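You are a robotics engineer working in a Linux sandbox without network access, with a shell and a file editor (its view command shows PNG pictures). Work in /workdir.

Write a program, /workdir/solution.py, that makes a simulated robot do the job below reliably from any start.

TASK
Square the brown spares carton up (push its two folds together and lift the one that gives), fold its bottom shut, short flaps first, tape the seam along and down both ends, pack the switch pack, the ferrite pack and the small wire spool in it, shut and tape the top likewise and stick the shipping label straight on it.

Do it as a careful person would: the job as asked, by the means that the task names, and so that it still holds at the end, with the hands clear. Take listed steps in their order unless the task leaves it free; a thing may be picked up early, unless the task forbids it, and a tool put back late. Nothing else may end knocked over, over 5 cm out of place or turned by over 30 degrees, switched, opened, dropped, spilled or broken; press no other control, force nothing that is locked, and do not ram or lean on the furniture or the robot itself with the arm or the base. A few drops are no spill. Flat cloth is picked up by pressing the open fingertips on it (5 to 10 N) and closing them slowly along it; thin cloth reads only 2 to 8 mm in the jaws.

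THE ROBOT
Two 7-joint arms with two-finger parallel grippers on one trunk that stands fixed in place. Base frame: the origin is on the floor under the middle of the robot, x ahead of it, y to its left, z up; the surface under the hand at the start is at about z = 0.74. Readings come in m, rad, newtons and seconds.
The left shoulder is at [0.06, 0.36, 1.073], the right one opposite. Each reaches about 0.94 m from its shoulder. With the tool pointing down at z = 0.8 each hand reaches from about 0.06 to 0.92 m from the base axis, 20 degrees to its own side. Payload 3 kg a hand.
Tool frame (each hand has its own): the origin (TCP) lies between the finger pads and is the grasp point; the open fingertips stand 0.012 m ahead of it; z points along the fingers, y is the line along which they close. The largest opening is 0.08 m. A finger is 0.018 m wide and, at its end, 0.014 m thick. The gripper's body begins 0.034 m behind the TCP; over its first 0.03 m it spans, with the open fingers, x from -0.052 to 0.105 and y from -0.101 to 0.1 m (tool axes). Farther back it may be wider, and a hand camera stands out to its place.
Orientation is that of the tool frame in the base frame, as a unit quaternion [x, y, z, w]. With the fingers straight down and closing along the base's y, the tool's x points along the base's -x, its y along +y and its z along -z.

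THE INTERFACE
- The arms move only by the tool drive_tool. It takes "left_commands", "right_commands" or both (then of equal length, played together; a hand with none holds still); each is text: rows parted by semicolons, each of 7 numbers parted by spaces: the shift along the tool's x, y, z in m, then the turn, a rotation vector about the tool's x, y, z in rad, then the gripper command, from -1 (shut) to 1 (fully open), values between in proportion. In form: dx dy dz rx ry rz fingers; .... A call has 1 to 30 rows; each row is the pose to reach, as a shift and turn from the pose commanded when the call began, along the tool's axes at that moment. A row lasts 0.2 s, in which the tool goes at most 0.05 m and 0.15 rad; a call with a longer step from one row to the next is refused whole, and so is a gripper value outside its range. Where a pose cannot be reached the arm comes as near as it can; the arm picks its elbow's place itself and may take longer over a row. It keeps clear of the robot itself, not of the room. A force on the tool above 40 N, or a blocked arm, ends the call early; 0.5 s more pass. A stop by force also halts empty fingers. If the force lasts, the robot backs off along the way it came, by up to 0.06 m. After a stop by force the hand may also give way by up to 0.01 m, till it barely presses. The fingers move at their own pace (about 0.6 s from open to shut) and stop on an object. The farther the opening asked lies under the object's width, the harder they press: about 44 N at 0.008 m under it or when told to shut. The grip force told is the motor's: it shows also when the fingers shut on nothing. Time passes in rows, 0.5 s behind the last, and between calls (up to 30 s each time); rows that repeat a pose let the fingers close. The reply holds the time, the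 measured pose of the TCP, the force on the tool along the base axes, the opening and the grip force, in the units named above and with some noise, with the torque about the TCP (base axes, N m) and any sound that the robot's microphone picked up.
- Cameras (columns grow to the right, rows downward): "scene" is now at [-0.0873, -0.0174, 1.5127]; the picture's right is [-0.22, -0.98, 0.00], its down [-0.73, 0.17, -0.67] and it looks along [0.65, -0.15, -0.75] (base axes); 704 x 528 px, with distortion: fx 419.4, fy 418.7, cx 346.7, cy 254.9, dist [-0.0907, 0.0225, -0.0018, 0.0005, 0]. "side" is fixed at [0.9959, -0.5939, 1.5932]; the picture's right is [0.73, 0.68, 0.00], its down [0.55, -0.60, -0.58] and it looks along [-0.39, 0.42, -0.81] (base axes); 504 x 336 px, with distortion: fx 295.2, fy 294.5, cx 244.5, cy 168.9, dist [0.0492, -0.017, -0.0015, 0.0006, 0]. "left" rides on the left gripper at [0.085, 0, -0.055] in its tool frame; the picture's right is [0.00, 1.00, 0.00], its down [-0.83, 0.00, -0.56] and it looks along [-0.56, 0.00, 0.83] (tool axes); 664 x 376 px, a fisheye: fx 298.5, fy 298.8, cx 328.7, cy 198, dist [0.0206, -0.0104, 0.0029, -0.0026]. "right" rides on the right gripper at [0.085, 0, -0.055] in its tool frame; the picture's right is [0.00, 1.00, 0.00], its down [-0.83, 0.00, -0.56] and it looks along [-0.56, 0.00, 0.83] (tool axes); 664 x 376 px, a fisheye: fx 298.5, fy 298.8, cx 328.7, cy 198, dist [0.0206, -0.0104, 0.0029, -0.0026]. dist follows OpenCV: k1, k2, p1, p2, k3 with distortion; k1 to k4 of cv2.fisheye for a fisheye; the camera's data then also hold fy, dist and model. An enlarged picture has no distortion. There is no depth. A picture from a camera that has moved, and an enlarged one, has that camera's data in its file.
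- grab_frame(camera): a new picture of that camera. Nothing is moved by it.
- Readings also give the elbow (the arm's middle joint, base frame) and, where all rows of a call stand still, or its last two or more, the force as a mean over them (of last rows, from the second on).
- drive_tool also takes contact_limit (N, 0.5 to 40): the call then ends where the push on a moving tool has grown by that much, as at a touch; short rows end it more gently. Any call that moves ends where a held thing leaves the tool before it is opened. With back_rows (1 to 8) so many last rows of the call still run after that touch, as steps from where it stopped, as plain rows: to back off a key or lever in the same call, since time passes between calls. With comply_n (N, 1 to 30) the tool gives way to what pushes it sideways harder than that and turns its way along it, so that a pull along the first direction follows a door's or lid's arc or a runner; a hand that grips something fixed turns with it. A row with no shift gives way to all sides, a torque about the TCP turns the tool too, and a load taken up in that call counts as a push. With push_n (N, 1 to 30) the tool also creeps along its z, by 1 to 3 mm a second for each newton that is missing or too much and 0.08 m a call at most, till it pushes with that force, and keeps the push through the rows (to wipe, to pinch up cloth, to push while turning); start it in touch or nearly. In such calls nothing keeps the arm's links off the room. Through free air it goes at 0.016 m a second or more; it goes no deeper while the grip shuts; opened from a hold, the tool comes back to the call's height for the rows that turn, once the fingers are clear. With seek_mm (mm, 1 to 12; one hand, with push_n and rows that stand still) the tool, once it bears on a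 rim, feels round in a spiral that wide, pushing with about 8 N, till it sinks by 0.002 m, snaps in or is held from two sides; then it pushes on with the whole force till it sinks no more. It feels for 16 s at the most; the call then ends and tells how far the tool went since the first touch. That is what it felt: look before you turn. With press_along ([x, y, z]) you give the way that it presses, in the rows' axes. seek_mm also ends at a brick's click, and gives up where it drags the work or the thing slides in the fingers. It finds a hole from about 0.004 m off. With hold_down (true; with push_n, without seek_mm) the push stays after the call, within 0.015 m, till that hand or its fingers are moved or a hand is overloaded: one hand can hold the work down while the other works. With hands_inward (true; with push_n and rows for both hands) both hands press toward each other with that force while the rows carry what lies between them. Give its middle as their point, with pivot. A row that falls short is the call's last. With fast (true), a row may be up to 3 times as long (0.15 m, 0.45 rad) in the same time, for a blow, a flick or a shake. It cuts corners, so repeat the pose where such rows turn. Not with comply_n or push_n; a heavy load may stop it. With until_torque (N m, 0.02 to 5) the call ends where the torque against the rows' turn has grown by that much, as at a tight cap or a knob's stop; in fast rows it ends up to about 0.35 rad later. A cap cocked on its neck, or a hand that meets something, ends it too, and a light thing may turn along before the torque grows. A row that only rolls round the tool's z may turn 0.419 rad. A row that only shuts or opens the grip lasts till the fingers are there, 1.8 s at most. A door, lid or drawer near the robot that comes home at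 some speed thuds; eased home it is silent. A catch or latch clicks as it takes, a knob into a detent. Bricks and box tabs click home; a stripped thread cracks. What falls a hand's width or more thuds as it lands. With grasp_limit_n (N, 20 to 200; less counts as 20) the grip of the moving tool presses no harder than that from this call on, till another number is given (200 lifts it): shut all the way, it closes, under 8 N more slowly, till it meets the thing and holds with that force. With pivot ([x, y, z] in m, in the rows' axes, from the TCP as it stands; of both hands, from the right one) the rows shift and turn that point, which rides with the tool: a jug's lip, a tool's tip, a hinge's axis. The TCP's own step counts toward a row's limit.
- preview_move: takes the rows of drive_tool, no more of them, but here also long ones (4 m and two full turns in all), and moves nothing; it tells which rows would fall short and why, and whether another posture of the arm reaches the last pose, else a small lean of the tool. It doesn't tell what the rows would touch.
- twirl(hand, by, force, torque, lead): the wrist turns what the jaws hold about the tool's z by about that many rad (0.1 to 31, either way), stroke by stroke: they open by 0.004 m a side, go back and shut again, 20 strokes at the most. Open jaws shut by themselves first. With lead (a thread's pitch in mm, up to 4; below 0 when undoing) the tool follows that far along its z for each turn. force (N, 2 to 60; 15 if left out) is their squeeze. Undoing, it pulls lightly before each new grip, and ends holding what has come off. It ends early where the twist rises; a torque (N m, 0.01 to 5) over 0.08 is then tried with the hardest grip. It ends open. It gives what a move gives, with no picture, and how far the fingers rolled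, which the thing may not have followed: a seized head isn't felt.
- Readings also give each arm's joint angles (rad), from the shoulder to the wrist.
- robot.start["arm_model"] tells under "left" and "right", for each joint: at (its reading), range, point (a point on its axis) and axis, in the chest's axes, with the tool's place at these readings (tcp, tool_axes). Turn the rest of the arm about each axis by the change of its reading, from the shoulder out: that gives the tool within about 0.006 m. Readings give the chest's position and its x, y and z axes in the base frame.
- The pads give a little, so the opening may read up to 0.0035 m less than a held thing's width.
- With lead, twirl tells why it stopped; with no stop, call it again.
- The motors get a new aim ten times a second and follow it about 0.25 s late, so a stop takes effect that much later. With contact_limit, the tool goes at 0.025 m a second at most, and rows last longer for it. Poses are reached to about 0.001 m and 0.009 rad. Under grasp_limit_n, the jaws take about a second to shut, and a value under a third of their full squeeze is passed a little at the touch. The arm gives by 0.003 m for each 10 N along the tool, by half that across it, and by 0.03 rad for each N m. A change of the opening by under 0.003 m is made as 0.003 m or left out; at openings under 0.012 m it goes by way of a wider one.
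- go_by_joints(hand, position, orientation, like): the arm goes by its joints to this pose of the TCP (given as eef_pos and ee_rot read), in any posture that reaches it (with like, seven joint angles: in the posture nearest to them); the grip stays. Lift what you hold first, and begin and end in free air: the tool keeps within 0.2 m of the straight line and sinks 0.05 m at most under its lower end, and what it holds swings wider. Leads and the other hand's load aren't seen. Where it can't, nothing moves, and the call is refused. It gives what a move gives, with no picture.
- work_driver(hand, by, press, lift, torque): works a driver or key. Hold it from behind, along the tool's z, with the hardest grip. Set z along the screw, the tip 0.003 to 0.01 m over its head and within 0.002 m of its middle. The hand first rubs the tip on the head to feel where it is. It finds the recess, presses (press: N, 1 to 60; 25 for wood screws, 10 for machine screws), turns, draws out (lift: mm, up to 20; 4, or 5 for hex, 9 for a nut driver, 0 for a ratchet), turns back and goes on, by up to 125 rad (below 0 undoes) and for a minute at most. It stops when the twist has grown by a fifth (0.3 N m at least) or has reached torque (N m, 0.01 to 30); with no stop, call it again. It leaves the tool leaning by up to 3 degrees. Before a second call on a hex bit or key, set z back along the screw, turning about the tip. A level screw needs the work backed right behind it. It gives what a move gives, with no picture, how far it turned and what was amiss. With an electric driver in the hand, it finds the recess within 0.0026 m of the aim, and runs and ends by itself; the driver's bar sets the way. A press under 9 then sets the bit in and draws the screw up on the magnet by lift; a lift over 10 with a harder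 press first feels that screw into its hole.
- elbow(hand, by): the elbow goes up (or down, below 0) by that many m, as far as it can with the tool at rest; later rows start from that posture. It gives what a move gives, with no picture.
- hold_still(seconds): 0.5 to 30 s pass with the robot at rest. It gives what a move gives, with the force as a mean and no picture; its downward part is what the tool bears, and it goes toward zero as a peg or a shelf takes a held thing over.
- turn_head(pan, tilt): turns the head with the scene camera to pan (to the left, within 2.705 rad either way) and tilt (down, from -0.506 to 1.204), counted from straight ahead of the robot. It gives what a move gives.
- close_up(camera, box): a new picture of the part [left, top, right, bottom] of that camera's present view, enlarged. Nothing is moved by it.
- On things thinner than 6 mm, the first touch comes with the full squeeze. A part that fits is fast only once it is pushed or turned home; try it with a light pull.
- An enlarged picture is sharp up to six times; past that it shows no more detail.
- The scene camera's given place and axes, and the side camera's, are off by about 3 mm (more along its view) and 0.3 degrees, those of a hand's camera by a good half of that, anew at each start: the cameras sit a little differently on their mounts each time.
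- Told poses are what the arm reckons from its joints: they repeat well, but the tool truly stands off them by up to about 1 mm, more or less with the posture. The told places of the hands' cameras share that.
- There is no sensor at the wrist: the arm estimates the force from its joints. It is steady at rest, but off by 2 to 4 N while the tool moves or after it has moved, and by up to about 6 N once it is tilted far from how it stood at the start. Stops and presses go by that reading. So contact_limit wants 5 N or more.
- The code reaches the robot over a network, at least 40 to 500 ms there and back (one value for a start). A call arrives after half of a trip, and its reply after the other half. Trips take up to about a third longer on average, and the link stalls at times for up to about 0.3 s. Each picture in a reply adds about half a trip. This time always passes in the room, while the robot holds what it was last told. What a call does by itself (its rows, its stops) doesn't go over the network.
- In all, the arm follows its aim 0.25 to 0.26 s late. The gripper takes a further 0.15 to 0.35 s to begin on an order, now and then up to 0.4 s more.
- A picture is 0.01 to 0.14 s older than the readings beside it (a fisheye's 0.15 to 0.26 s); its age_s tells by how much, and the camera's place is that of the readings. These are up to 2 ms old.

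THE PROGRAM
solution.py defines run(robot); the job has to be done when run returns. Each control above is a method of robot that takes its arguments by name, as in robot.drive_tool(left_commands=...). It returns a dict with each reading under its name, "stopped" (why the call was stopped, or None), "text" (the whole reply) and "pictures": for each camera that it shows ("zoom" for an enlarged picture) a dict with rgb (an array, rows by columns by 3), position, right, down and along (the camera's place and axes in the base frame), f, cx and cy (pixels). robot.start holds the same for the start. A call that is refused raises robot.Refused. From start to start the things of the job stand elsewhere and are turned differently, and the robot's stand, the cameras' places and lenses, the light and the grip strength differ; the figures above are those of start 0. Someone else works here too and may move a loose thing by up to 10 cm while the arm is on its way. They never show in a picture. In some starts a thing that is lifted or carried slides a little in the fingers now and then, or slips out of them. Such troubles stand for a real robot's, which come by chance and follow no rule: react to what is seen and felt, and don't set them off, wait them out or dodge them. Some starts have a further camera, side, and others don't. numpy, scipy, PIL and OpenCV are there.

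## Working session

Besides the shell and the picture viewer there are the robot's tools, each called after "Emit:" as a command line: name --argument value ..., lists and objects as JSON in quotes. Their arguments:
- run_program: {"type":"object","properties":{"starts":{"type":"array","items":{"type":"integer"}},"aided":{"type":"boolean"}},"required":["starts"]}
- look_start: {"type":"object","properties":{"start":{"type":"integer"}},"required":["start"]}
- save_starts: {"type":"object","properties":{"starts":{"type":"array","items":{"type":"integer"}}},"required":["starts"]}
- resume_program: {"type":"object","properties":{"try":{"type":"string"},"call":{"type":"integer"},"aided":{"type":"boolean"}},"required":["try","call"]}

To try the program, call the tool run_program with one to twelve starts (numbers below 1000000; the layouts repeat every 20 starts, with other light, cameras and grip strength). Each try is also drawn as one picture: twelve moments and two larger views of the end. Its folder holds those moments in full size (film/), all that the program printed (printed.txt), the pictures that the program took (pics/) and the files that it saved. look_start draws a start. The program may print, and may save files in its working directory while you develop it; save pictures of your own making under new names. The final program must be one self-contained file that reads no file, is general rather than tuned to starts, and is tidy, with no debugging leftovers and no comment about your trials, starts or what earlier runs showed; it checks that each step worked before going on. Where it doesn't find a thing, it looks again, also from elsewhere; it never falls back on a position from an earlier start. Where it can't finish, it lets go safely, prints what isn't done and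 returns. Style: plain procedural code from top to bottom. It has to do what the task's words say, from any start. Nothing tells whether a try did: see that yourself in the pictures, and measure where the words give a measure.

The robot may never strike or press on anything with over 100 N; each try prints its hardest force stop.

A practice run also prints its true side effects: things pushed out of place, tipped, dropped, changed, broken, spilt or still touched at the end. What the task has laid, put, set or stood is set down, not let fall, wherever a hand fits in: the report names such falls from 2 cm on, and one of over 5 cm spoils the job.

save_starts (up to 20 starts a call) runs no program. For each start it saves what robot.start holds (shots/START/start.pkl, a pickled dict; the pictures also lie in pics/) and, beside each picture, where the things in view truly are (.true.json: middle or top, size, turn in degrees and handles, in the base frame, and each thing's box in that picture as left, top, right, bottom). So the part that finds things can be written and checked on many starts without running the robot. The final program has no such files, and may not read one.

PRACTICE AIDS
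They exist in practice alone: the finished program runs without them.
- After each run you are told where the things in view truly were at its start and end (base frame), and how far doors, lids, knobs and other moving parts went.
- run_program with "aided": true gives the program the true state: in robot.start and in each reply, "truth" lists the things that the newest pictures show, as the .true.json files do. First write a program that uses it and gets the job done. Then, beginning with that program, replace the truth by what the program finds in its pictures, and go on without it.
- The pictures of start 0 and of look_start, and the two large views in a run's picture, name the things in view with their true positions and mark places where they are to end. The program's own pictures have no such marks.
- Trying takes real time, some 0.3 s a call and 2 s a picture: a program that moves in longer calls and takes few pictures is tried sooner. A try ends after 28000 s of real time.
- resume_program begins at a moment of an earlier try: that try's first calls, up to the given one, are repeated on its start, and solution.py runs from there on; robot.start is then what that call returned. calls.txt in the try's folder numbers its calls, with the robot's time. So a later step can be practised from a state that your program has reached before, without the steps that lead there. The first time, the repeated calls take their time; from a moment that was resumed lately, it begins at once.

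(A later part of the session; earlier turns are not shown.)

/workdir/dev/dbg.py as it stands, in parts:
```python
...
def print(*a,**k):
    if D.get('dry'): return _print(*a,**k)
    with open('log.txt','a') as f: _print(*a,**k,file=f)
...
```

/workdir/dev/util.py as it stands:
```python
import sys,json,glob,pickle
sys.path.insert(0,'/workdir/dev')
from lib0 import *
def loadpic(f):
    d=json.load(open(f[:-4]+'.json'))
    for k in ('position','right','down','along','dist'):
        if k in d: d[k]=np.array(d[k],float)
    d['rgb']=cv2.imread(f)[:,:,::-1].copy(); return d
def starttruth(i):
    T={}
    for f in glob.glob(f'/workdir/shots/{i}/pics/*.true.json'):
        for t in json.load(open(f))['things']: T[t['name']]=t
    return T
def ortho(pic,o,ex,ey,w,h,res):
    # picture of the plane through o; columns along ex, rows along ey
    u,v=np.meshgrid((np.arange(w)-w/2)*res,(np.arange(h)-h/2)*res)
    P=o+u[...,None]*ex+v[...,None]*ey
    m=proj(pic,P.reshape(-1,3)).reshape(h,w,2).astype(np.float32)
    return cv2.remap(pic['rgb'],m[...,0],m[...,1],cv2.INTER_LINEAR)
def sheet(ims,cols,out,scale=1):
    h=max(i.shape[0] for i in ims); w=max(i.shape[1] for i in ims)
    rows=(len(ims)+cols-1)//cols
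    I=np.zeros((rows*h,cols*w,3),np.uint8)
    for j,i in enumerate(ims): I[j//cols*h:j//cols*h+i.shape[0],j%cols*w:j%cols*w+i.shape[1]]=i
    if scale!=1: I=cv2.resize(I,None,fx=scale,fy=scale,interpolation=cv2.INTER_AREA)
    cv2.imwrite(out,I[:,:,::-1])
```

```bash
cd /workdir; cat dev/dry2.py; cat dev/t41.py; cat dev/t46.py; cat dev/r1.py; cat dev/ed.py; cat dev/dbg.py; cat dev/aided.py
```

```text
# kinematic dry run of the whole job over the saved layouts
import sys,pickle,numpy as np,json,glob,time,inspect
from util import starttruth
def load(files=('p1_motion.py','p2_vision.py','p3_job.py','aided.py','dbg.py','r1.py')):
    ns={}; exec('\n'.join(open('/workdir/dev/'+f).read() for f in files),ns); ns['D']['dry']=1; return ns
SKIP=('drive_tool','call','play','go','move','<lambda>','set_grips','bear_down','rise','bring','easiest','come_to','release','take_hold','g')
def caller():
    f=sys._getframe(2); n=[]
    while f: n.append(f.f_code.co_name); f=f.f_back
    return [x for x in n if x not in SKIP][0][:9]+('/b' if 'bring' in n else '')
class Fake:
    Refused=KeyboardInterrupt
    def __init__(s,ns,i):
        s.ns=ns; s.start=pickle.load(open(f'/workdir/shots/{i}/start.pkl','rb')); s.t=0; s.log=[]; s.jumps=0
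        s.q={h:np.array(s.start[h+'_joint angles'])[None] for h in ns['HANDS']}; s.cmd={h:s.pose(h) for h in s.q}
    def pose(s,h): T=s.ns['link_frames'](h,s.q[h])[0,7]; return T[:3,3],T[:3,:3]
    def reply(s):
        r={'text':'','stopped':None,'clock':s.t}
        for h in s.q:
            p,R=s.cmd[h]; r.update({h+'_eef_pos':list(p),h+'_ee_rot':list(s.ns['Rotation'].from_matrix(R).as_quat()),h+'_ft_force':[0,0,0],h+'_width':0.003,h+'_grip_force':0,h+'_joint angles':list(s.q[h][0])})
        return r
    def drive_tool(s,**k):
        ns=s.ns; rows={h:np.array([[float(v) for v in r.split()] for r in k[h+'_commands'].split(';')]) for h in s.q if h+'_commands' in k}; c0=dict(s.cmd); lim=ns['state']['limits']; who=caller()
        for r in rows.values():
            d=np.diff(np.r_[np.zeros((1,7)),r],axis=0); assert np.linalg.norm(d[:,:3],axis=1).max()<0.05,who
        for i in range(len(r)):
            for h,r in rows.items():
                p,R=c0[h]; prev=s.cmd[h][1]; s.cmd[h]=(p+R@r[i,:3],R@ns['Rotation'].from_rotvec(r[i,3:6]).as_matrix())
                assert np.linalg.norm(ns['turn_between'](prev,s.cmd[h][1]))<0.15,who
                q0=s.q[h]; s.q[h],e=ns['reach'](h,s.q[h],s.cmd[h],4); m=np.minimum(s.q[h]-lim[:,0],lim[:,1]-s.q[h])[0]; m[3]=min(m[3],s.q[h][0,3]-0.6)
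                a,b=[ns['arm_balls'](x,s.q[x])[0] for x in s.q]; B=ns['BALLS'][:,4]; gap=(np.linalg.norm(a[:,None]-b,axis=-1)-B-B[:,None]).min()
                L=abs(ns['BALLS'][:,0]-3.5)<2; rg=(ns['room_gap']((a if h=='left' else b)[L])-B[L]).min()
                s.log.append((who,h,m.min(),m.argmin()+1,e[0],gap,rg,abs(s.q[h]-q0).max()))
        s.t+=0.2*len(r)+0.9; return s.reply()
    def go_by_joints(s,hand,position,orientation,like):
        s.cmd[hand]=(np.array(position),s.ns['Rotation'].from_quat(orientation).as_matrix()); s.q[hand]=s.ns['reach'](hand,np.array(like)[None],s.cmd[hand],8)[0]; s.t+=4; s.jumps+=1; return s.reply()
    def hold_still(s,**k): return s.reply()
    turn_head=hold_still
def one(i,verbose=False,last=99,extra=None):
    ns=load(); f=Fake(ns,i); T=starttruth(i); vec=ns['vec']; box,room=ns['box'],ns['room']
    if not verbose: ns['print']=lambda *a:0
    ns['note']=lambda *a,**k:0; ns['begin'](f); c=T['brown spares carton']
    T.setdefault('red tape gun',{'centre':[c['centre'][0]+0.03,c['centre'][1]-0.39,0.769],'yaw':0})
    def find(name,choices,*a):
        t=T['brown spares carton'] if name=='carton' else T.get(name) or T['red '+name]
        room[name]=vec(*t['centre'][:2],t['yaw']+90,2) if name=='carton' else vec(t['centre'][0]+0.037,t['centre'][1]+0.009,t['yaw'],0) if 'gun' in name else vec(*t['centre'][:2],t['yaw']+90*('label' in name)); ns['lies'][name]=choices[0][0]
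    def look_for(choices,*a):
        form,g=choices[0]; g=np.array(g,float)
        return g,1,form
    def roll(end,tilt,st):
        for x in st: ns['move']('right',ns['gun_at'](end*(ns['END']-0.004),x[-1],tilt),step=0.007); f.t+=3
        return x[-1],-0.004
    sl=ns['slide']
    def slide(hand,pose,opening,by):
        sl(hand,pose,opening,by)
        if pose[0][2]<0.77: box['foot']=box['foot']+by
    def check(ok,t):
        if not ok and 'jaws' not in t: print('CHECK',t)
    tw=ns['tape_is_whole']
    ns.update(find=find,look_for=look_for,see_handle=lambda:(-0.008,float(__import__('os').environ.get('TILT',5))),roll_on_wall=roll,slide=slide,check=check,see_inside=lambda n:0,tint_at=lambda p,c,P:np.zeros(P.shape[:-1])+[0,1,1,0])
    ns['state']['pictures']=[0,0]
    for what,step,*a in ns['STEPS'][:last]: step(*a)
    ns['let_go']()
    if extra: extra(ns,f)
    bad={}
    for who,h,m,j,e,gap,rg,dq in f.log:
        for on,key,v,fn in ((m<0.1,h[0]+str(j),m,min),(e>0.002,'miss'+h[0],e,max),(gap<0.025,'gap',gap,min),(rg<0.005,'room'+h[0],rg,min),(dq>0.55,'dq'+h[0],dq,max)):
            if on: k=who+':'+key; bad[k]=fn(bad.get(k,v),v)
    print(i,c['centre'][:2],'t=%.0f'%f.t,' '.join('%s=%.1f%s'%(w[:9],c,'*'*n) for w,c,n in ns['D']['costs'] if c>0.7 and w!='g'),'jumps',f.jumps,'\n    ',' '.join('%s=%.3f'%kv for kv in bad.items()),flush=True)
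if __name__=='__main__':
    for i in sys.argv[1:]: one(int(i),len(sys.argv)==2)
import dry2,sys,numpy as np
old=dry2.Fake.drive_tool
def drive_tool(s,**k):
    n=len(s.log); r=old(s,**k); ns=s.ns
    g=min(l[5] for l in s.log[n:]); m=min(l[2] for l in s.log[n:])
    if (s.log[-1][0].startswith('lay_label') and g<0.04):
        a,b=[ns['arm_balls'](x,s.q[x])[0] for x in s.q]; B=ns['BALLS']; G=(np.linalg.norm(a[:,None]-b,axis=-1)-B[:,4]-B[:,4,None]); i,j=np.unravel_index(G.argmin(),G.shape)
        print(s.log[-1][0],'%.3f %.3f'%(g,m),'end %.3f'%G.min(),B[i,:4],B[j,:4],s.q['left'].round(2),s.q['right'].round(2))
    return r
dry2.Fake.drive_tool=drive_tool
for i in sys.argv[1:]: dry2.one(int(i))
import dry2,sys,numpy as np
old=dry2.Fake.drive_tool
def drive_tool(s,**k):
    n=len(s.log); r=old(s,**k)
    if s.log[-1][0].startswith(tuple(sys.argv[2].split(','))) and s.t<float(sys.argv[3]): print(s.log[-1][0],s.q['left'][0].round(2),s.q['right'][0].round(2),'gap %.3f'%min(l[5] for l in s.log[n:]))
    return r
dry2.Fake.drive_tool=drive_tool
dry2.one(int(sys.argv[1]),last=3)


def logged(f):
    def g(*a):
        print('== %s %s #%d t=%.0f'%(f.__name__,a[0] if a and isinstance(a[0],str) else '',D['n'],state['reply']['clock'])); return f(*a)
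    g.__name__=f.__name__; return g
for _n in 'make_room push_folds stand_up square_up spread_long_flaps crease_short_flaps fold_long_flaps lay_tape put_gun_back recover_gun turn_gun_over carry_gun_home let_go lay_label draw_clear'.split(): globals()[_n]=logged(globals()[_n])
FIRST,LAST=0,99
def before(): pass
def run(robot):
    begin(robot)
    try:
        before()
        for i,(what,f,*a) in list(enumerate(STEPS))[FIRST:LAST]:
            print('STEP',i,what,'#%d'%D['n'])
            if not attempt(f,*a): _print('GAVE UP at',i,what); break
        attempt(let_go); note('end')
    except Exception as e:
        import traceback; print(traceback.format_exc()[-900:]); _print('CRASH',repr(e)[:200]); note('fail')
def sub(p,*pairs):
    p='/workdir/dev/'+{1:'p1_motion.py',2:'p2_vision.py',3:'p3_job.py'}.get(p,p); s=open(p).read()
    for a,b in pairs:
        assert s.count(a)==1,(s.count(a),a); s=s.replace(a,b)
    open(p,'w').write(s)
def swap(p,start,end,new):
    p='/workdir/dev/'+{1:'p1_motion.py',2:'p2_vision.py',3:'p3_job.py'}.get(p,p); s=open(p).read()
    a=s.index(start); b=s.index(end,a) if end else len(s); open(p,'w').write(s[:a]+new+s[b:])


# ---- dev only: logging and resuming
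import pickle, time
np.set_printoptions(precision=4, suppress=True, linewidth=170)
_print=print
def print(*a,**k):
    if D.get('dry'): return _print(*a,**k)
    with open('log.txt','a') as f: _print(*a,**k,file=f)
RESUME=None; D={'n':0,'log':{},'T':{}}
_call=call
def form_name(f):
    if f is LYING: return ('lying',0)
    if f is STANDING: return ('standing',0)
    return [(n,i) for n in FORMS for i,g in enumerate(FORMS[n]) if g is f][0]
def keep():
    D['log'][D['n']]=pickle.dumps(({k:v for k,v in state.items() if k not in('robot','reply','pictures')},room,box,{n:form_name(f) for n,f in lies.items()}))
    if not D.get('dry'): pickle.dump((D['n'],D['log'][D['n']]),open('states2.pkl','ab'))
def call(name,**k):
    keep()
    r=_call(name,**k); D['n']+=1; keep()
    if name!='grab_frame': D['T']={}
    D['T'].update({t['name']:t for t in r.get('truth',[])})
    extra=[l[:250] for l in r['text'].split('\n') if l and not l.startswith(('clock','left_','right_','chest','head pan','stops so far')) and 'as much as was asked' not in l and 'joints allow' not in l]
    if extra and name not in('grab_frame','close_up'): print('   >>#%d'%D['n'],extra)
    if not D.get('dry'): open('joints.txt','a').write(repr((D['n'],name,state['reply']['clock'],state['reply']['left_joint angles'],state['reply']['right_joint angles']))+'\n')
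    return r
_plan=plan
def plan(goals,alone=False):
    r=_plan(goals,alone)
    if not alone:
        import inspect; who=inspect.stack()[2].function; e=inspect.stack()[1].function=='easiest'
        if not e: D.setdefault('costs',[]).append((who,r[0],sum(v is not None for v in r[1].values())))
        if r[0]>0.3 or e: print('  plan%s %s %.2f'%('?'*e,who,r[0]),'' if e else {h[0]:None if q is None else q.round(2) for h,q in r[1].items() if h in goals})
    return r
def note(tag,look=True,zoom=False):
    r=state['reply']; s=''
    if tag.startswith('TROUBLE'):
        import traceback; print('  '+' < '.join('%s:%d'%(f.name,f.lineno) for f in traceback.extract_tb(__import__('sys').exc_info()[2])[::-1] if f.name not in('check','play','go','move','attempt','g'))); _print(tag[:110],'#%d'%D['n'])
    if not look and not tag.startswith(('smoothed',)): return print('  #%d'%D['n'],tag)
    if look and not D.get('dry'):
        g=call('grab_frame',camera='scene'); T={t['name']:t for t in g.get('truth',[])}; c=T.get('brown spares carton')
        s=str(c and (c['centre'],c['yaw'],c['tilt']))+' '+' '.join('%s=%.0f'%(''.join(w[0] for w in n[20:].replace(' flap','').split()),t['now']) for n,t in sorted(T.items()) if 'now' in t and 'carton' in n)
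        if 'gun' in tag: g=T.get('red tape gun'); s='GUN %s'%(g and (g['centre'],g['yaw'],g['tilt'],g['handles']),)
        if zoom: shot('side' if 'side' in D['cams'] else 'scene',on_box(0.05,0,box['rim']),60)
    f=lambda h:'%s %s w%.4f'%(np.array(r[h+'_eef_pos']),np.array(r[h+'_ft_force']),r[h+'_width'])
    print('#%d %s t=%.0f L'%(D['n'],tag,r['clock']),f('left'),'R',f('right'),s)
def shot(cam,P,half):
    pic=call('grab_frame',camera=cam)['pictures'][cam]; u,v=proj(pic,P)[0]; H,W=pic['rgb'].shape[:2]
    return call('close_up',camera=cam,box=[int(max(0,u-half)),int(max(0,v-half)),int(min(W,u+half)),int(min(H,v+half))])
def begin(robot):
    global RESUME
    if isinstance(RESUME,list):
        def off(c):
            for l in open('/workdir/runs/%s/joints.txt'%c[0]):
                n,_,t,a,b=eval(l)
                if n==c[1]: return abs(t-robot.start['clock'])*0.01+abs(np.array(a+b)-np.r_[robot.start['left_joint angles'],robot.start['right_joint angles']]).sum()
            return 99
        RESUME=min(RESUME,key=off); print('RESUME',RESUME)
    state.update(robot=robot,reply=robot.start,heard='',held={},limits=np.array(LIMITS)); state['try']=0
    state['aim']={h:pose_of(h) for h in HANDS}; state['grip']={h:1 for h in HANDS}; D['cams']=list(robot.start['pictures']) if 'pictures' in robot.start else []
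    if RESUME:
        import os
        d='/workdir/runs/%s/'%RESUME[0]; D['n']=RESUME[1]; st={}
        if os.path.exists(d+'states2.pkl'):
            f=open(d+'states2.pkl','rb')
            try:
                while 1: n,v=pickle.load(f); st[n]=v
            except EOFError: pass
        else: st=pickle.load(open(d+'states.pkl','rb'))
        for n in sorted(st):
            if n<RESUME[1]: pickle.dump((n,st[n]),open('states2.pkl','ab'))
        a,b,c,*l=pickle.loads(st[RESUME[1]]); state.update(a); room.update(b); box.update(c); state['held']={h:(v+(0.022,))[:3] for h,v in state['held'].items()}
        for n,(k,i) in (l[0] if l else {}).items(): lies[n]=LYING if k=='lying' else STANDING if k=='standing' else FORMS[k][i]
        for n in ('tape gun','gun home'):
            if len(room.get(n,()))==3: room[n]=vec(*(room[n][:2]+(rot(Z,room[n][2])@ROLL)[:2]),room[n][2],0)
        if not l:
            room['start']=vec(*room['start'][:2],TABLE); box['goods']={}; lies.update({n:FORMS[n][0] for n in FORMS if n in room}); lies['carton']=LYING
LIMITS=[[-2.86234, 2.86234], [-1.72788, 1.72788], [-2.86234, 2.86234], [0.10472, 3.03687], [-2.86234, 2.86234], [-0.57596, 3.12414], [-3.64774, 2.07694]]

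def true_values(form):
    T=D['T']; C='brown spares carton'; n=form_name(form)[0]
    try:
        if form is LYING: c=T[C]; return vec(*c['centre'][:2],c['yaw']+90,T[C+' left wall']['now'])
        if form is STANDING:
            w=T.get(C+' left wall') or T[C+' right wall']; sh=w['now']; c=T[C]; e='bottom' if box['rim']>0.1 else 'top'
            yaw=bearing(box['axes'][:,0]); yaw+=wrap(c['yaw']-yaw,180); s,k=sincos(sh if e=='bottom' else 180-sh)
            o=vec(*c['centre'])+rot(Z,yaw)@vec(0.075*k,0.075*s+SKIN,0)
            return vec(*o[:2],yaw,sh if e=='bottom' else 180-sh,*[T.get('%s %s %s flap'%(C,w,e),{}).get('now',np.nan) for w in (('left','right') if e=='bottom' else ('right','left'))+('back','front')])
        t=T['red '+n if 'gun' in n else 'shipping label' if 'label' in n else n]
        if 'gun' in n:
            v=vec(0,0,t['yaw'],0); o,a=gun_frame(v,*form['lie']); return vec(*(vec(*t['centre'])-o)[:2],t['yaw'],0)
        return vec(*t['centre'][:2],t['yaw']+90*('label' in n))
    except KeyError: return None
def trace(pictures,fits):
    values,match,form=fits[-1]; n,i=form_name(form); t=true_values(form); s=''
    if t is not None:
        e=values-t; e[:2]*=1000; e[2]=0 if 'spool' in n else wrap(e[2],180); s='ERR '+' '.join('%.1f'%v for v in e)
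    rest=' '.join('%s%d:%.2f'%(form_name(f)[0][0],form_name(f)[1],q) for _,q,f in fits[-2:-4:-1])
    print('  see#%d %s/%d %s q%.2f'%(D['n'],n,i,''.join(p['name'][0] for p in pictures),match),'(%.3f %.3f)'%tuple(values[:2]),' '.join('%.0f'%v for v in values[2:]),s,'['+rest+']' if rest else '')
    D.setdefault('looks',[]).append(dict(n=D['n'],name=n,form=i,cams=[p['name'] for p in pictures],pos=[p['position'] for p in pictures],values=values,match=match,truth=t,rim=box.get('rim'),T=D['T'],box=dict(box)))
    pickle.dump(D['looks'],open('looks.pkl','wb'))


# ---- dev only
def proj(pic,P):
    P=np.atleast_2d(P)-pic['position']
    c=np.stack([P@pic['right'],P@pic['down'],P@pic['along']],-1)
    fx=pic['f']; fy=pic.get('fy',fx); d=pic.get('dist')
    if pic.get('model')=='fisheye':
        r=np.hypot(c[...,0],c[...,1])+1e-12; t=np.arctan2(r,c[...,2])
        td=t*(1+d[0]*t**2+d[1]*t**4+d[2]*t**6+d[3]*t**8)
        x,y=c[...,0]/r*td,c[...,1]/r*td
    else:
        x,y=c[...,0]/c[...,2],c[...,1]/c[...,2]
        if d is not None:
            r2=x*x+y*y; k=1+d[0]*r2+d[1]*r2**2+d[4]*r2**3
            x,y=x*k+2*d[2]*x*y+d[3]*(r2+2*x*x), y*k+d[2]*(r2+2*y*y)+2*d[3]*x*y
    return np.stack([pic['cx']+fx*x,pic['cy']+fy*y],-1)
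```

```bash
cd /workdir; grep -l "== draw_clear [sf]" runs/*/log.txt | while read f; do echo "$f"; grep -B2 "== draw_clear [sf]" $f | cut -c1-150 | head -8; grep "see#.*standing\|see#.*shipping" $f | sed -n '5,8p' | cut -c1-110; done; python3 - <<'E'
import sys; sys.path.insert(0,'dev')
from util import starttruth
for i in range(20):
    T=starttruth(i); c=T['brown spares carton']['centre']
    print(i,'%.2f %.2f'%tuple(c[:2]),' '.join('%s(%.2f %.2f %d)'%(n[:7],t['centre'][0]-c[0],t['centre'][1]-c[1],t['yaw']) for n,t in T.items() if n in('switch pack','ferrite pack','small wire spool','shipping label')), [n for n in T if 'carton' not in n and n not in('switch pack','ferrite pack','small wire spool','shipping label')] if i<2 else '')
E
```

```text
runs/074_start41/log.txt
  see#199 switch pack/0 s q1.00 (0.399 -0.045) 120 ERR -3.1 6.7 0.0 [s0:0.26 s1:0.19]
  see#203 switch pack/0 r q1.00 (0.402 -0.053) 120 ERR -0.3 -0.7 -0.1 [s1:0.76 s2:0.69]
== draw_clear switch pack #203 t=418
--
  see#230 ferrite pack/1 s q0.93 (0.554 -0.047) 134 ERR 1.3 6.7 0.4 [f0:0.74 f0:0.24]
  see#234 ferrite pack/1 l q1.00 (0.553 -0.053) 134 ERR -0.4 1.0 -0.0 [f0:0.85 f2:0.80]
== draw_clear ferrite pack #234 t=475
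  see#111 standing/0 rs q0.62 (0.529 -0.274) 18 88 88 88 88 88 ERR -0.7 -0.2 -1.0 0.0 -2.0 -2.0 -2.0 -2.2 [s0:
  see#169 standing/0 lrs q0.81 (0.528 -0.272) 19 88 90 90 90 90 ERR -0.8 0.5 -0.1 0.4 0.0 0.0 0.2 0.2 
  see#189 standing/0 lrs q0.88 (0.528 -0.273) 18 92 1 -1 1 0 ERR -0.3 0.2 -0.0 0.1 -0.3 0.3 0.7 -0.3 
  see#197 standing/0 lrs q0.80 (0.527 -0.272) 18 92 1 -1 -53 -55 ERR -0.5 -0.5 -0.1 0.3 -0.5 -0.0 -0.7 -1.2 
runs/074_start43/log.txt
  see#314 ferrite pack/1 s q1.00 (0.478 0.008) 37 ERR 0.0 6.4 -2.4 [f0:0.71 f0:0.22]
  see#318 ferrite pack/1 l q1.00 (0.477 0.002) 39 ERR -0.6 -0.4 -0.2 [f0:0.82 f2:0.67]
== draw_clear ferrite pack #318 t=658
  see#121 standing/0 rs q0.70 (0.506 -0.268) 24 88 88 88 88 88 ERR 2.3 -0.2 0.6 -0.3 -1.7 -1.7 -1.9 -2.1 [s0:0
  see#164 standing/0 lrs q0.93 (0.492 -0.258) 22 89 87 88 49 48 ERR 1.7 -0.9 -0.1 0.6 -0.7 0.1 1.2 1.3 [s0:0.9
  see#183 standing/0 rs q0.67 (0.490 -0.251) 22 89 88 88 87 88 ERR 2.7 0.3 -0.2 0.1 -1.7 -1.7 -2.6 -2.5 [s0:0.
  see#254 standing/0 lrs q0.92 (0.490 -0.252) 22 89 85 88 81 82 ERR 1.8 -0.2 0.2 0.4 -4.7 -2.1 -9.0 -8.1 [s0:0
runs/074_start47/log.txt
  see#225 ferrite pack/1 s q1.00 (0.575 0.225) 102 ERR 5.6 0.1 -0.5 [f0:0.74 f0:0.15]
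  see#229 ferrite pack/1 l q1.00 (0.567 0.228) 103 ERR -1.6 3.4 0.0 [f0:0.82 f2:0.60]
== draw_clear ferrite pack #229 t=455
  see#111 standing/0 rs q0.53 (0.531 -0.111) 19 87 88 88 89 88 ERR 0.7 1.7 -0.3 -0.1 -1.7 -1.6 -1.4 -1.7 [s0:0
  see#170 standing/0 lrs q0.81 (0.528 -0.112) 19 87 90 90 89 90 ERR -1.2 -0.2 -0.4 -0.0 0.0 -0.0 -1.1 0.3 
  see#190 standing/0 lrs q0.91 (0.528 -0.109) 17 93 1 -1 -0 1 ERR 1.0 1.7 -0.6 0.2 -0.3 -0.2 -0.9 -0.1 
  see#200 standing/0 lrs q0.83 (0.528 -0.108) 17 93 1 -2 -55 -55 ERR -0.5 0.5 0.1 0.2 -0.2 -0.4 -2.0 -1.0 
runs/074_start49/log.txt
  see#219 ferrite pack/1 s q1.00 (0.573 0.113) 92 ERR -2.7 -4.3 -0.8 [f0:0.72 f0:0.46]
  see#223 ferrite pack/1 l q1.00 (0.577 0.115) 92 ERR 1.5 -1.5 -0.5 [f0:0.82 f2:0.77]
== draw_clear ferrite pack #223 t=493
  see#109 standing/0 rs q0.59 (0.541 -0.257) 16 88 88 88 88 88 ERR 0.1 -2.3 -1.7 0.6 -2.0 -2.0 -2.5 -2.6 [s0:0
  see#166 standing/0 lrs q0.75 (0.541 -0.255) 18 88 90 90 91 91 ERR 0.5 0.1 -0.4 0.1 -0.0 -0.0 0.7 1.1 
  see#186 standing/0 lrs q0.89 (0.542 -0.256) 16 92 1 -1 1 1 ERR 0.7 -2.2 0.2 0.1 0.2 0.4 0.7 -0.2 
  see#194 standing/0 lrs q0.76 (0.543 -0.260) 16 93 2 -1 -56 -54 ERR 0.9 -3.6 -0.1 0.5 0.4 -0.1 -2.2 0.2 
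runs/081_start60/log.txt
  see#243 ferrite pack/1 s q0.98 (0.603 -0.035) 20 ERR 0.9 -1.0 -3.1 [f0:0.50]
  see#247 ferrite pack/1 l q1.00 (0.602 -0.033) 23 ERR -0.1 0.7 0.1 [f0:0.82 f2:0.62]
== draw_clear ferrite pack #247 t=537
--
  see#275 ferrite pack/1 s q1.00 (0.697 -0.035) 20 ERR -0.6 2.0 -1.5 [f0:0.59 f0:0.32]
  see#279 ferrite pack/1 l q1.00 (0.698 -0.036) 22 ERR 0.3 1.3 0.1 [f0:0.82 f2:0.63]
== draw_clear ferrite pack #279 t=610
  see#105 standing/0 lrs q0.86 (0.569 -0.272) 8 87 49 48 -54 -53 ERR -1.4 0.2 -0.5 0.3 4.2 3.3 -1.6 0.4 
  see#129 standing/0 rs q0.64 (0.568 -0.269) 8 88 88 88 88 89 ERR -0.5 1.5 -0.5 -0.0 -1.7 -1.7 -1.0 -0.8 [s0:0
  see#188 standing/0 lrs q0.81 (0.567 -0.271) 9 88 90 90 90 90 ERR -1.7 -1.2 0.1 0.2 0.1 0.1 0.2 0.2 
  see#208 standing/0 lrs q0.93 (0.566 -0.271) 8 93 0 -2 -1 1 ERR -1.0 -0.0 -0.0 0.5 -0.4 -0.3 -1.5 -0.4 
runs/081_start66/log.txt
  see#238 ferrite pack/1 s q0.89 (0.650 0.093) 85 ERR 5.0 0.9 -0.2 [f0:0.72 f0:0.56]
  see#242 ferrite pack/1 r q1.00 (0.646 0.094) 85 ERR 0.8 1.7 0.4 [f0:0.82 f2:0.80]
== draw_clear ferrite pack #242 t=484
--
  see#260 ferrite pack/1 s q0.91 (0.647 0.092) 89 ERR 1.7 0.3 3.8 [f0:0.74 f0:0.00]
  see#264 ferrite pack/1 r q1.00 (0.645 0.094) 86 ERR 0.4 1.9 0.5 [f0:0.82 f2:0.68]
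== draw_clear ferrite pack #264 t=528
  see#94 standing/0 lrs q0.89 (0.577 -0.273) 8 87 50 48 -53 -53 ERR 0.1 0.3 -0.6 0.5 5.8 2.7 -1.4 -0.2 
  see#118 standing/0 rs q0.72 (0.575 -0.269) 11 87 88 88 88 88 ERR 0.3 0.9 0.2 -0.2 -1.7 -1.9 -1.7 -1.8 [s0:0.
  see#180 standing/0 lrs q0.89 (0.576 -0.271) 11 89 90 90 89 89 ERR 1.0 -0.9 0.0 1.1 0.0 0.0 -1.1 -1.1 
  see#200 standing/0 lrs q0.91 (0.574 -0.270) 10 93 1 0 -1 1 ERR -0.1 1.5 -0.2 0.7 -0.2 1.5 -2.4 1.1 
runs/081_start78/log.txt
  see#231 switch pack/0 s q1.00 (0.498 -0.059) 58 ERR 2.0 1.9 -0.3 [s0:0.22 s1:0.24]
  see#235 switch pack/0 r q1.00 (0.496 -0.060) 58 ERR 0.2 0.8 -0.0 [s1:0.98 s2:0.73]
== draw_clear switch pack #235 t=512
  see#113 standing/0 rs q0.61 (0.545 -0.271) 16 86 88 88 89 87 ERR 0.2 1.3 -0.5 -0.9 -1.7 -1.9 -1.0 -2.6 [s0:0
  see#176 standing/0 lrs q0.94 (0.544 -0.274) 15 88 90 90 89 89 ERR -2.7 -1.7 0.3 0.3 0.1 0.1 -0.8 -0.8 
  see#196 standing/0 lrs q0.92 (0.543 -0.273) 14 93 1 -1 -0 -0 ERR -0.4 -0.7 0.2 0.3 -0.3 0.0 -0.5 -1.1 
  see#204 standing/0 lrs q0.82 (0.543 -0.275) 14 93 -0 -2 -55 -52 ERR -0.6 -2.7 -0.3 0.4 -1.2 -1.0 -1.9 2.3 
runs/085_start80/log.txt
  see#227 ferrite pack/1 s q1.00 (0.615 -0.039) 19 ERR 13.0 -4.6 -4.2 [f0:0.28]
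  see#231 ferrite pack/1 l q1.00 (0.602 -0.034) 23 ERR 0.0 0.4 0.1 [f0:0.82 f2:0.73]
== draw_clear ferrite pack #231 t=434
  see#111 standing/0 rs q0.74 (0.579 -0.271) 4 88 88 88 88 88 ERR -1.3 -0.5 -0.6 -0.3 -1.9 -2.0 -2.1 -2.0 [s0:
  see#170 standing/0 lrs q0.77 (0.579 -0.271) 4 88 90 90 89 89 ERR -1.0 0.1 -1.0 0.3 0.0 0.0 -1.5 -1.0 
  see#174 standing/0 lrs q0.81 (0.579 -0.272) 4 89 90 90 88 89 ERR -0.7 -0.5 -1.1 0.7 0.0 0.0 -1.9 -1.2 
  see#194 standing/0 lrs q0.94 (0.578 -0.271) 2 92 0 -2 -2 1 ERR -0.6 -0.2 -0.1 0.3 -0.7 -0.5 -3.2 -0.2 
runs/085_start81/log.txt
  see#314 ferrite pack/1 s q1.00 (0.565 -0.053) 134 ERR 12.6 2.7 0.1 [f0:0.65 f0:0.29]
  see#318 ferrite pack/1 l q1.00 (0.554 -0.056) 134 ERR 1.6 0.5 0.1 [f0:0.82 f2:0.78]
== draw_clear ferrite pack #318 t=640
--
  see#335 ferrite pack/1 s q1.00 (0.562 -0.053) 135 ERR 9.8 2.8 1.1 [f0:0.62 f0:0.06]
  see#339 ferrite pack/1 l q1.00 (0.553 -0.055) 134 ERR 1.1 0.6 0.0 [f0:0.82 f2:0.80]
== draw_clear ferrite pack #339 t=679
--
  see#109 standing/0 rs q0.59 (0.533 -0.266) 20 87 88 88 89 88 ERR -1.4 3.5 -0.3 -0.2 -1.7 -1.8 -1.3 -2.0 [s0:
  see#132 standing/0 lrs q0.94 (0.526 -0.261) 18 88 88 88 50 48 ERR -0.4 0.9 -0.0 0.1 -0.3 -0.7 2.3 1.2 [s0:0.
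  see#141 standing/0 lrs q0.94 (0.526 -0.261) 18 88 88 85 49 48 ERR -0.3 1.2 0.2 0.1 -0.3 -3.3 1.9 0.9 [s0:0.9
  see#160 standing/0 rs q0.57 (0.523 -0.255) 18 87 88 88 89 89 ERR -2.6 3.6 -0.3 -0.1 -1.7 -1.7 -1.5 -1.4 [s0:
runs/085_start82/log.txt
  see#210 ferrite pack/1 s q0.95 (0.688 0.108) 154 ERR 1.7 0.4 0.8 [f0:0.57 f0:0.04]
  see#214 ferrite pack/1 l q1.00 (0.686 0.109) 153 ERR 0.0 0.7 0.5 [f0:0.82 f2:0.63]
== draw_clear ferrite pack #214 t=432
  see#98 standing/0 rs q0.78 (0.616 -0.166) 3 87 88 88 89 88 ERR 0.3 1.2 -0.1 -0.5 -1.8 -1.9 -1.4 -1.7 [s0:0.7
  see#153 standing/0 lrs q0.66 (0.616 -0.167) 3 88 90 90 89 91 ERR 0.1 0.1 0.2 0.4 0.1 0.1 -1.2 0.8 
  see#159 standing/0 lrs q0.79 (0.615 -0.166) 3 89 90 90 89 90 ERR -0.7 1.5 -0.4 0.9 0.1 0.1 -1.3 -0.6 
  see#177 standing/0 lrs q0.96 (0.614 -0.163) 1 93 2 -1 0 2 ERR 0.4 1.2 -0.5 0.3 0.3 0.2 -0.9 0.9 
runs/085_start87/log.txt
  see#237 ferrite pack/1 s q1.00 (0.572 0.230) 103 ERR 2.8 4.9 -0.3 [f0:0.50 f0:0.26]
  see#241 ferrite pack/1 l q1.00 (0.568 0.227) 103 ERR -1.1 2.0 0.1 [f0:0.82 f2:0.63]
== draw_clear ferrite pack #241 t=499
--
  see#262 ferrite pack/1 s q1.00 (0.573 0.228) 101 ERR 3.3 3.6 -1.6 [f0:0.40 f0:0.04]
  see#266 ferrite pack/1 l q1.00 (0.569 0.225) 103 ERR -0.5 1.5 0.1 [f0:0.82 f2:0.63]
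== draw_clear ferrite pack #266 t=552
--
  see#118 standing/0 rs q0.67 (0.535 -0.102) 18 87 88 88 89 88 ERR -2.4 1.8 0.2 -0.3 -1.7 -1.7 -1.5 -1.6 [s0:0
  see#178 standing/0 lrs q0.75 (0.536 -0.105) 18 87 90 90 90 91 ERR -1.6 0.5 -0.0 -0.1 0.1 0.1 0.2 1.1 
  see#182 standing/0 lrs q0.88 (0.536 -0.106) 18 88 90 90 89 89 ERR -1.6 -1.2 -0.3 0.2 0.1 0.1 -1.3 -1.4 
  see#202 standing/0 lrs q0.95 (0.533 -0.105) 17 93 1 -2 -1 0 ERR -2.0 0.8 -0.3 0.3 -0.4 -0.4 -1.9 -0.5 
runs/085_start89/log.txt
  see#254 ferrite pack/1 s q1.00 (0.583 0.111) 91 ERR 6.6 -7.4 -1.6 [f0:0.71 f0:0.46]
  see#258 ferrite pack/1 l q1.00 (0.576 0.117) 92 ERR -0.4 -0.5 -0.6 [f0:0.85 f2:0.60]
== draw_clear ferrite pack #258 t=487
--
  see#277 ferrite pack/1 s q1.00 (0.583 0.108) 93 ERR 6.5 -7.9 0.8 [f0:0.47 f0:0.00]
  see#281 ferrite pack/1 l q1.00 (0.577 0.115) 92 ERR 0.0 -0.8 0.3 [f0:0.85 f2:0.58]
== draw_clear ferrite pack #281 t=530
  see#108 standing/0 lrs q0.84 (0.540 -0.257) 18 87 51 47 -53 -52 ERR 0.0 -0.3 -0.3 0.4 6.9 2.3 -1.3 -0.5 
  see#131 standing/0 rs q0.59 (0.538 -0.255) 18 88 88 88 88 88 ERR -0.8 0.3 -0.7 0.1 -1.7 -1.7 -2.1 -2.1 [s0:0
  see#191 standing/0 lrs q0.77 (0.538 -0.256) 19 88 90 90 89 90 ERR 0.5 -0.9 0.4 0.2 0.1 -0.0 -1.3 -0.0 
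  see#197 standing/0 lrs q0.78 (0.537 -0.257) 19 88 90 90 90 90 ERR -0.3 -1.2 0.5 0.2 0.1 -0.0 -0.6 0.0 
runs/085_start90/log.txt
  see#213 ferrite pack/1 s q1.00 (0.645 0.055) 101 ERR -2.6 -3.3 -0.1 [f0:0.63 f0:0.09]
  see#217 ferrite pack/1 l q1.00 (0.649 0.060) 101 ERR 1.1 1.7 -0.4 [f0:0.82 f2:0.80]
== draw_clear ferrite pack #217 t=421
  see#98 standing/0 rs q0.70 (0.622 -0.227) 1 87 88 88 88 88 ERR -1.1 -0.1 -0.8 -0.4 -1.7 -1.8 -2.3 -1.9 [s0:0
  see#154 standing/0 lrs q0.73 (0.622 -0.225) 2 89 90 90 88 90 ERR -0.8 2.1 -0.2 1.1 0.0 0.0 -2.1 -0.4 
  see#160 standing/0 lrs q0.79 (0.625 -0.226) 2 89 90 90 88 89 ERR 2.3 1.2 -0.2 0.8 0.0 0.0 -2.2 -0.8 
  see#180 standing/0 lrs q0.92 (0.627 -0.224) 1 92 -0 -3 -3 1 ERR 0.9 -1.0 -0.4 -0.2 -1.2 -1.6 -4.0 0.3 
0 0.62 -0.31 switch (-0.13 0.30 -102) ferrite(-0.02 0.28 -157) small w(-0.04 0.42 76) shippin(0.09 0.42 -89) ['label feeder', 'red tape gun']
1 0.51 -0.29 switch (-0.11 0.24 120) ferrite(0.04 0.23 134) small w(-0.08 0.40 120) shippin(0.08 0.38 -87) ['red tape gun']
2 0.66 -0.10 switch (-0.08 0.20 -85) ferrite(0.03 0.21 153) small w(-0.08 0.30 100) shippin(0.13 0.28 -90) 
3 0.47 -0.20 switch (-0.12 0.20 -147) ferrite(0.00 0.21 39) small w(-0.02 0.35 59) shippin(0.11 0.37 -83) 
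4 0.62 -0.14 switch (-0.13 0.25 -157) ferrite(0.00 0.29 -144) small w(-0.08 0.39 81) shippin(0.11 0.40 -88) 
5 0.67 -0.21 switch (-0.10 0.21 84) ferrite(0.04 0.27 38) small w(-0.04 0.39 89) shippin(0.08 0.41 -91) 
6 0.62 -0.21 switch (-0.09 0.22 -35) ferrite(0.03 0.30 85) small w(-0.05 0.39 86) shippin(0.13 0.36 -90) 
7 0.52 -0.04 switch (-0.06 0.20 -65) ferrite(0.05 0.27 -77) small w(-0.03 0.38 84) shippin(0.16 0.32 -68) 
8 0.45 -0.06 switch (-0.11 0.20 -177) ferrite(0.02 0.30 -9) small w(-0.04 0.40 71) shippin(0.14 0.32 -102) 
9 0.58 -0.18 switch (-0.12 0.29 -64) ferrite(-0.01 0.30 -87) small w(-0.08 0.42 98) shippin(0.08 0.36 -84) 
10 0.67 -0.15 switch (-0.12 0.15 57) ferrite(-0.02 0.21 -79) small w(-0.02 0.33 84) shippin(0.11 0.29 -114) 
11 0.53 -0.17 switch (-0.13 0.20 50) ferrite(-0.01 0.22 156) small w(-0.04 0.34 55) shippin(0.11 0.33 -82) 
12 0.67 -0.15 switch (-0.11 0.24 10) ferrite(0.02 0.27 161) small w(-0.05 0.38 91) shippin(0.10 0.40 -97) 
13 0.63 -0.04 switch (-0.09 0.22 -74) ferrite(0.02 0.21 21) small w(-0.10 0.33 83) shippin(0.11 0.29 -84) 
14 0.61 -0.11 switch (-0.09 0.27 26) ferrite(0.02 0.22 -87) small w(-0.07 0.38 94) shippin(0.13 0.36 -89) 
15 0.62 -0.08 switch (-0.11 0.23 -112) ferrite(-0.01 0.24 -89) small w(-0.08 0.39 113) shippin(0.08 0.37 -88) 
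16 0.48 -0.06 switch (-0.06 0.28 -89) ferrite(0.03 0.24 -108) small w(-0.02 0.39 88) shippin(0.13 0.35 -95) 
17 0.62 -0.17 switch (-0.11 0.22 104) ferrite(-0.02 0.27 -96) small w(-0.08 0.37 85) shippin(0.10 0.41 -98) 
18 0.59 -0.24 switch (-0.08 0.25 58) ferrite(0.04 0.26 49) small w(-0.01 0.35 95) shippin(0.16 0.34 -90) 
19 0.48 -0.22 switch (-0.11 0.29 57) ferrite(0.01 0.26 -93) small w(-0.04 0.45 84) shippin(0.09 0.40 -84) 
```

```bash
cd /workdir; grep -n "spool\|shipping\|TROUBLE\|plan" runs/085_start87/log.txt | cut -c1-170 | sed -n 1,60p; cat dev/t42.py; python3 - <<'E'
import sys; sys.path.insert(0,'dev')
from util import starttruth
T=starttruth(0)
for n,t in T.items():
    if 'carton ' not in n: print(n,t)
E
```

```text
12:  plan? stand_up 0.34 
13:  plan stand_up 0.34 {'l': array([-0.5 , -1.12,  0.71,  2.81,  0.86,  0.61, -1.89])}
19:  plan? square_up 0.93 
20:  plan? square_up 1.69 
21:  plan? square_up 0.97 
22:  plan? square_up 2.05 
23:  plan? square_up 1.98 
24:  plan square_up 0.93 {'l': array([ 2.34,  1.19, -2.45,  2.71,  1.18,  1.11, -0.23]), 'r': array([-1.87,  0.86,  2.01,  2.01, -0.31,  1.84, -3.13])}
34:  plan fold_long_flaps 0.31 {'l': array([-0.9 , -0.75,  0.53,  2.5 ,  1.11,  1.59, -1.93]), 'r': array([-2.04,  1.34,  2.3 ,  2.49, -0.95,  1.44, -1.26])}
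41:  plan take_gun 0.85 {'r': array([-0.4 , -0.59,  0.2 ,  2.39,  0.13,  1.25, -0.24])}
90:  see#213 shipping label/0 s q0.81 (0.678 0.272) 21 ERR -4.2 2.4 -0.8 [s0:0.12]
103:  plan? draw_clear 0.13 
106:#248 TROUBLE a move ended early (stopped in row 3 (left hand): the force on the tool passed its limit at 40 N (the readings are from after the stop); the commanded po
114:  plan? draw_clear 0.13 
121:STEP 6 packing the small wire spool #294
122:  see#295 small wire spool/0 s q1.00 (0.489 0.337) 30 ERR -0.1 3.7 0.0 [s0:0.00 s1:0.00]
123:  see#299 small wire spool/0 l q1.00 (0.487 0.334) 30 ERR -2.3 1.5 0.0 [s1:0.21]
124:  see#300 small wire spool/0 l q1.00 (0.487 0.334) 30 ERR -2.2 1.3 0.0 [s1:0.19]
125:  see#302 small wire spool/0 l q1.00 (0.487 0.334) 30 ERR -2.3 1.5 0.0 [s1:0.30]
129:#309 TROUBLE a move ended early (stopped in row 12 (left hand): the held thing left the tool; the commanded pose is now the measured one) t=636 L [0.5642 0.0003 0.950
133:  #322 inside small wire spool 0
134:  see#323 small wire spool/0 s q1.00 (0.556 0.069) -0 ERR 2.3 5.2 0.0 [s0:0.00 s1:0.00]
135:  see#327 small wire spool/0 l q1.00 (0.552 0.066) -0 ERR -1.6 2.1 0.0 [s1:0.15]
136:== draw_clear small wire spool #327 t=668
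137:  plan? draw_clear 0.01 
138:  see#334 small wire spool/0 l q1.00 (0.552 0.066) -27 ERR -1.5 2.2 0.0 [s0:0.07 s1:0.06]
139:  see#336 small wire spool/0 l q1.00 (0.553 0.066) -27 ERR -0.5 2.2 0.0 [s1:0.23]
141:#337 TROUBLE the hand has no room at the small wire spool t=694 L [0.5531 0.0657 0.8351] [ 0.   0.8 -1.8] w0.0703 R [ 0.3996 -0.6002  1.1496] [-0.1  0.5 -1.3] w0.0801
142:Trouble: the hand has no room at the small wire spool.
145:  #350 inside small wire spool 0
146:  see#351 small wire spool/0 s q1.00 (0.556 0.069) 15 ERR 2.5 5.1 0.0 [s0:0.00 s1:0.00]
147:  see#355 small wire spool/0 l q1.00 (0.554 0.066) 15 ERR -0.1 2.5 0.0 [s1:0.17]
148:== draw_clear small wire spool #355 t=728
149:  plan? draw_clear 0.10 
150:  see#366 small wire spool/0 l q1.00 (0.562 0.070) -21 ERR -1.0 1.7 0.0 [s0:0.07 s1:0.07]
151:  see#368 small wire spool/0 l q1.00 (0.564 0.069) -21 ERR 0.7 0.9 0.0 [s1:0.33]
153:#369 TROUBLE the hand has no room at the small wire spool t=762 L [0.5622 0.07   0.8357] [1.7 1.7 0. ] w0.0696 R [ 0.3998 -0.6002  1.1501] [-0.9  1.6 -0.3] w0.0801 ([
154:Trouble: the hand has no room at the small wire spool.
157:  #382 inside small wire spool 0
158:  see#383 small wire spool/0 s q1.00 (0.563 0.072) 15 ERR -0.0 4.2 0.0 [s0:0.00 s1:0.00]
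159:  see#387 small wire spool/0 l q1.00 (0.563 0.070) 15 ERR -0.4 2.1 0.0 [s1:0.19]
160:== draw_clear small wire spool #387 t=796
161:  plan? draw_clear 0.01 
162:  see#394 small wire spool/0 l q1.00 (0.562 0.070) -21 ERR 0.2 1.8 0.0 [s0:0.33 s1:0.22]
163:  see#396 small wire spool/0 l q1.00 (0.563 0.069) -21 ERR 1.2 0.6 0.0 [s1:0.30]
165:#397 TROUBLE the hand has no room at the small wire spool t=821 L [0.5623 0.0703 0.835 ] [ 1.8  2.9 -1.5] w0.0700 R [ 0.4002 -0.6     1.1501] [ 1.3  1.6 -0.5] w0.0801
166:Trouble: the hand has no room at the small wire spool.
169:  #410 inside small wire spool 0
170:  see#411 small wire spool/0 s q1.00 (0.563 0.072) 15 ERR 0.5 4.0 0.0 [s0:0.00 s1:0.00]
171:  see#415 small wire spool/0 l q1.00 (0.562 0.070) 15 ERR 0.0 1.7 0.0 [s1:0.17]
172:== draw_clear small wire spool #415 t=856
173:  plan? draw_clear 0.01 
174:  see#422 small wire spool/0 l q1.00 (0.562 0.070) -30 ERR 0.1 1.6 0.0 [s1:0.25 s0:0.15]
175:  see#424 small wire spool/0 l q1.00 (0.563 0.068) -30 ERR 1.1 0.2 0.0 [s1:0.37]
177:#425 TROUBLE the hand has no room at the small wire spool t=879 L [0.5632 0.0698 0.8351] [ 1.6  1.4 -1.5] w0.0700 R [ 0.4005 -0.5998  1.1498] [ 0.2  0.7 -1.2] w0.0801
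178:Trouble: the hand has no room at the small wire spool.
import sys,pickle,numpy as np
from dry2 import load
ns=load(); np.set_printoptions(precision=3,suppress=True,linewidth=170)
def show(run,calls,h='left'):
    J={}
    for l in open('/workdir/runs/%s/joints.txt'%run):
        n,name,t,a,b=eval(l); J[n]=(name,t,a if h=='left' else b)
    f=open('/workdir/runs/%s/states2.pkl'%run,'rb'); st={}
    try:
        while 1: n,v=pickle.load(f); st[n]=v
    except EOFError: pass
    for c in calls:
        s,room,box,l=pickle.loads(st[c]); T=ns['link_frames'](h,np.array(J[c][2])[None])[0,7]; A=box['axes']
        print(c,J[c][0],J[c][1],'tcp',T[:3,3],'local',(T[:3,3]-box['foot'])@A,'z',T[:3,2]@A,'x',T[:3,0]@A,'aim',s['aim'][h][0])
    print({k:v for k,v in room.items() if k in('shipping label','ferrite pack','small wire spool')},box['foot'],ns['bearing'](A[:,0]))
if __name__=='__main__':
    show(sys.argv[1].replace('_','_start'),range(int(sys.argv[2]),int(sys.argv[3])+1),*sys.argv[4:])
brown spares carton {'name': 'brown spares carton', 'centre': [0.625, -0.314, 0.742], 'size': [0.22, 0.091, 0.004], 'yaw': -85.0, 'tilt': 0, 'foot_top_z': [0.74, 0.743], 'box': [79, 113, 114, 181]}
switch pack {'name': 'switch pack', 'centre': [0.493, -0.01, 0.757], 'size': [0.1, 0.052, 0.034], 'yaw': -102.0, 'tilt': 0, 'foot_top_z': [0.74, 0.774], 'box': [135, -12, 260, 82]}
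ferrite pack {'name': 'ferrite pack', 'centre': [0.602, -0.035, 0.756], 'size': [0.09, 0.05, 0.032], 'yaw': -157.0, 'tilt': 0, 'foot_top_z': [0.74, 0.772], 'box': [148, 83, 239, 183]}
small wire spool {'name': 'small wire spool', 'centre': [0.588, 0.104, 0.756], 'size': [0.054, 0.054, 0.032], 'yaw': 76.0, 'tilt': 0, 'foot_top_z': [0.74, 0.772], 'box': [291, 91, 346, 149]}
shipping label {'name': 'shipping label', 'centre': [0.716, 0.101, 0.815], 'size': [0.07, 0.1, 0.0], 'yaw': -89.0, 'tilt': 0, 'foot_top_z': [0.814, 0.816], 'box': [279, 215, 349, 282]}
label feeder {'name': 'label feeder', 'centre': [0.749, 0.102, 0.777], 'size': [0.12, 0.118, 0.075], 'yaw': -89.0, 'tilt': 0, 'foot_top_z': [0.74, 0.815], 'box': [260, 201, 372, 301]}
red tape gun {'name': 'red tape gun', 'centre': [0.62, -0.642, 0.769], 'size': [0.307, 0.125, 0.058], 'yaw': 10.0, 'tilt': 0, 'foot_top_z': [0.74, 0.798], 'handles': [[0.531, -0.675, 0.769]], 'box': [-12, 169, 5, 244]}
```

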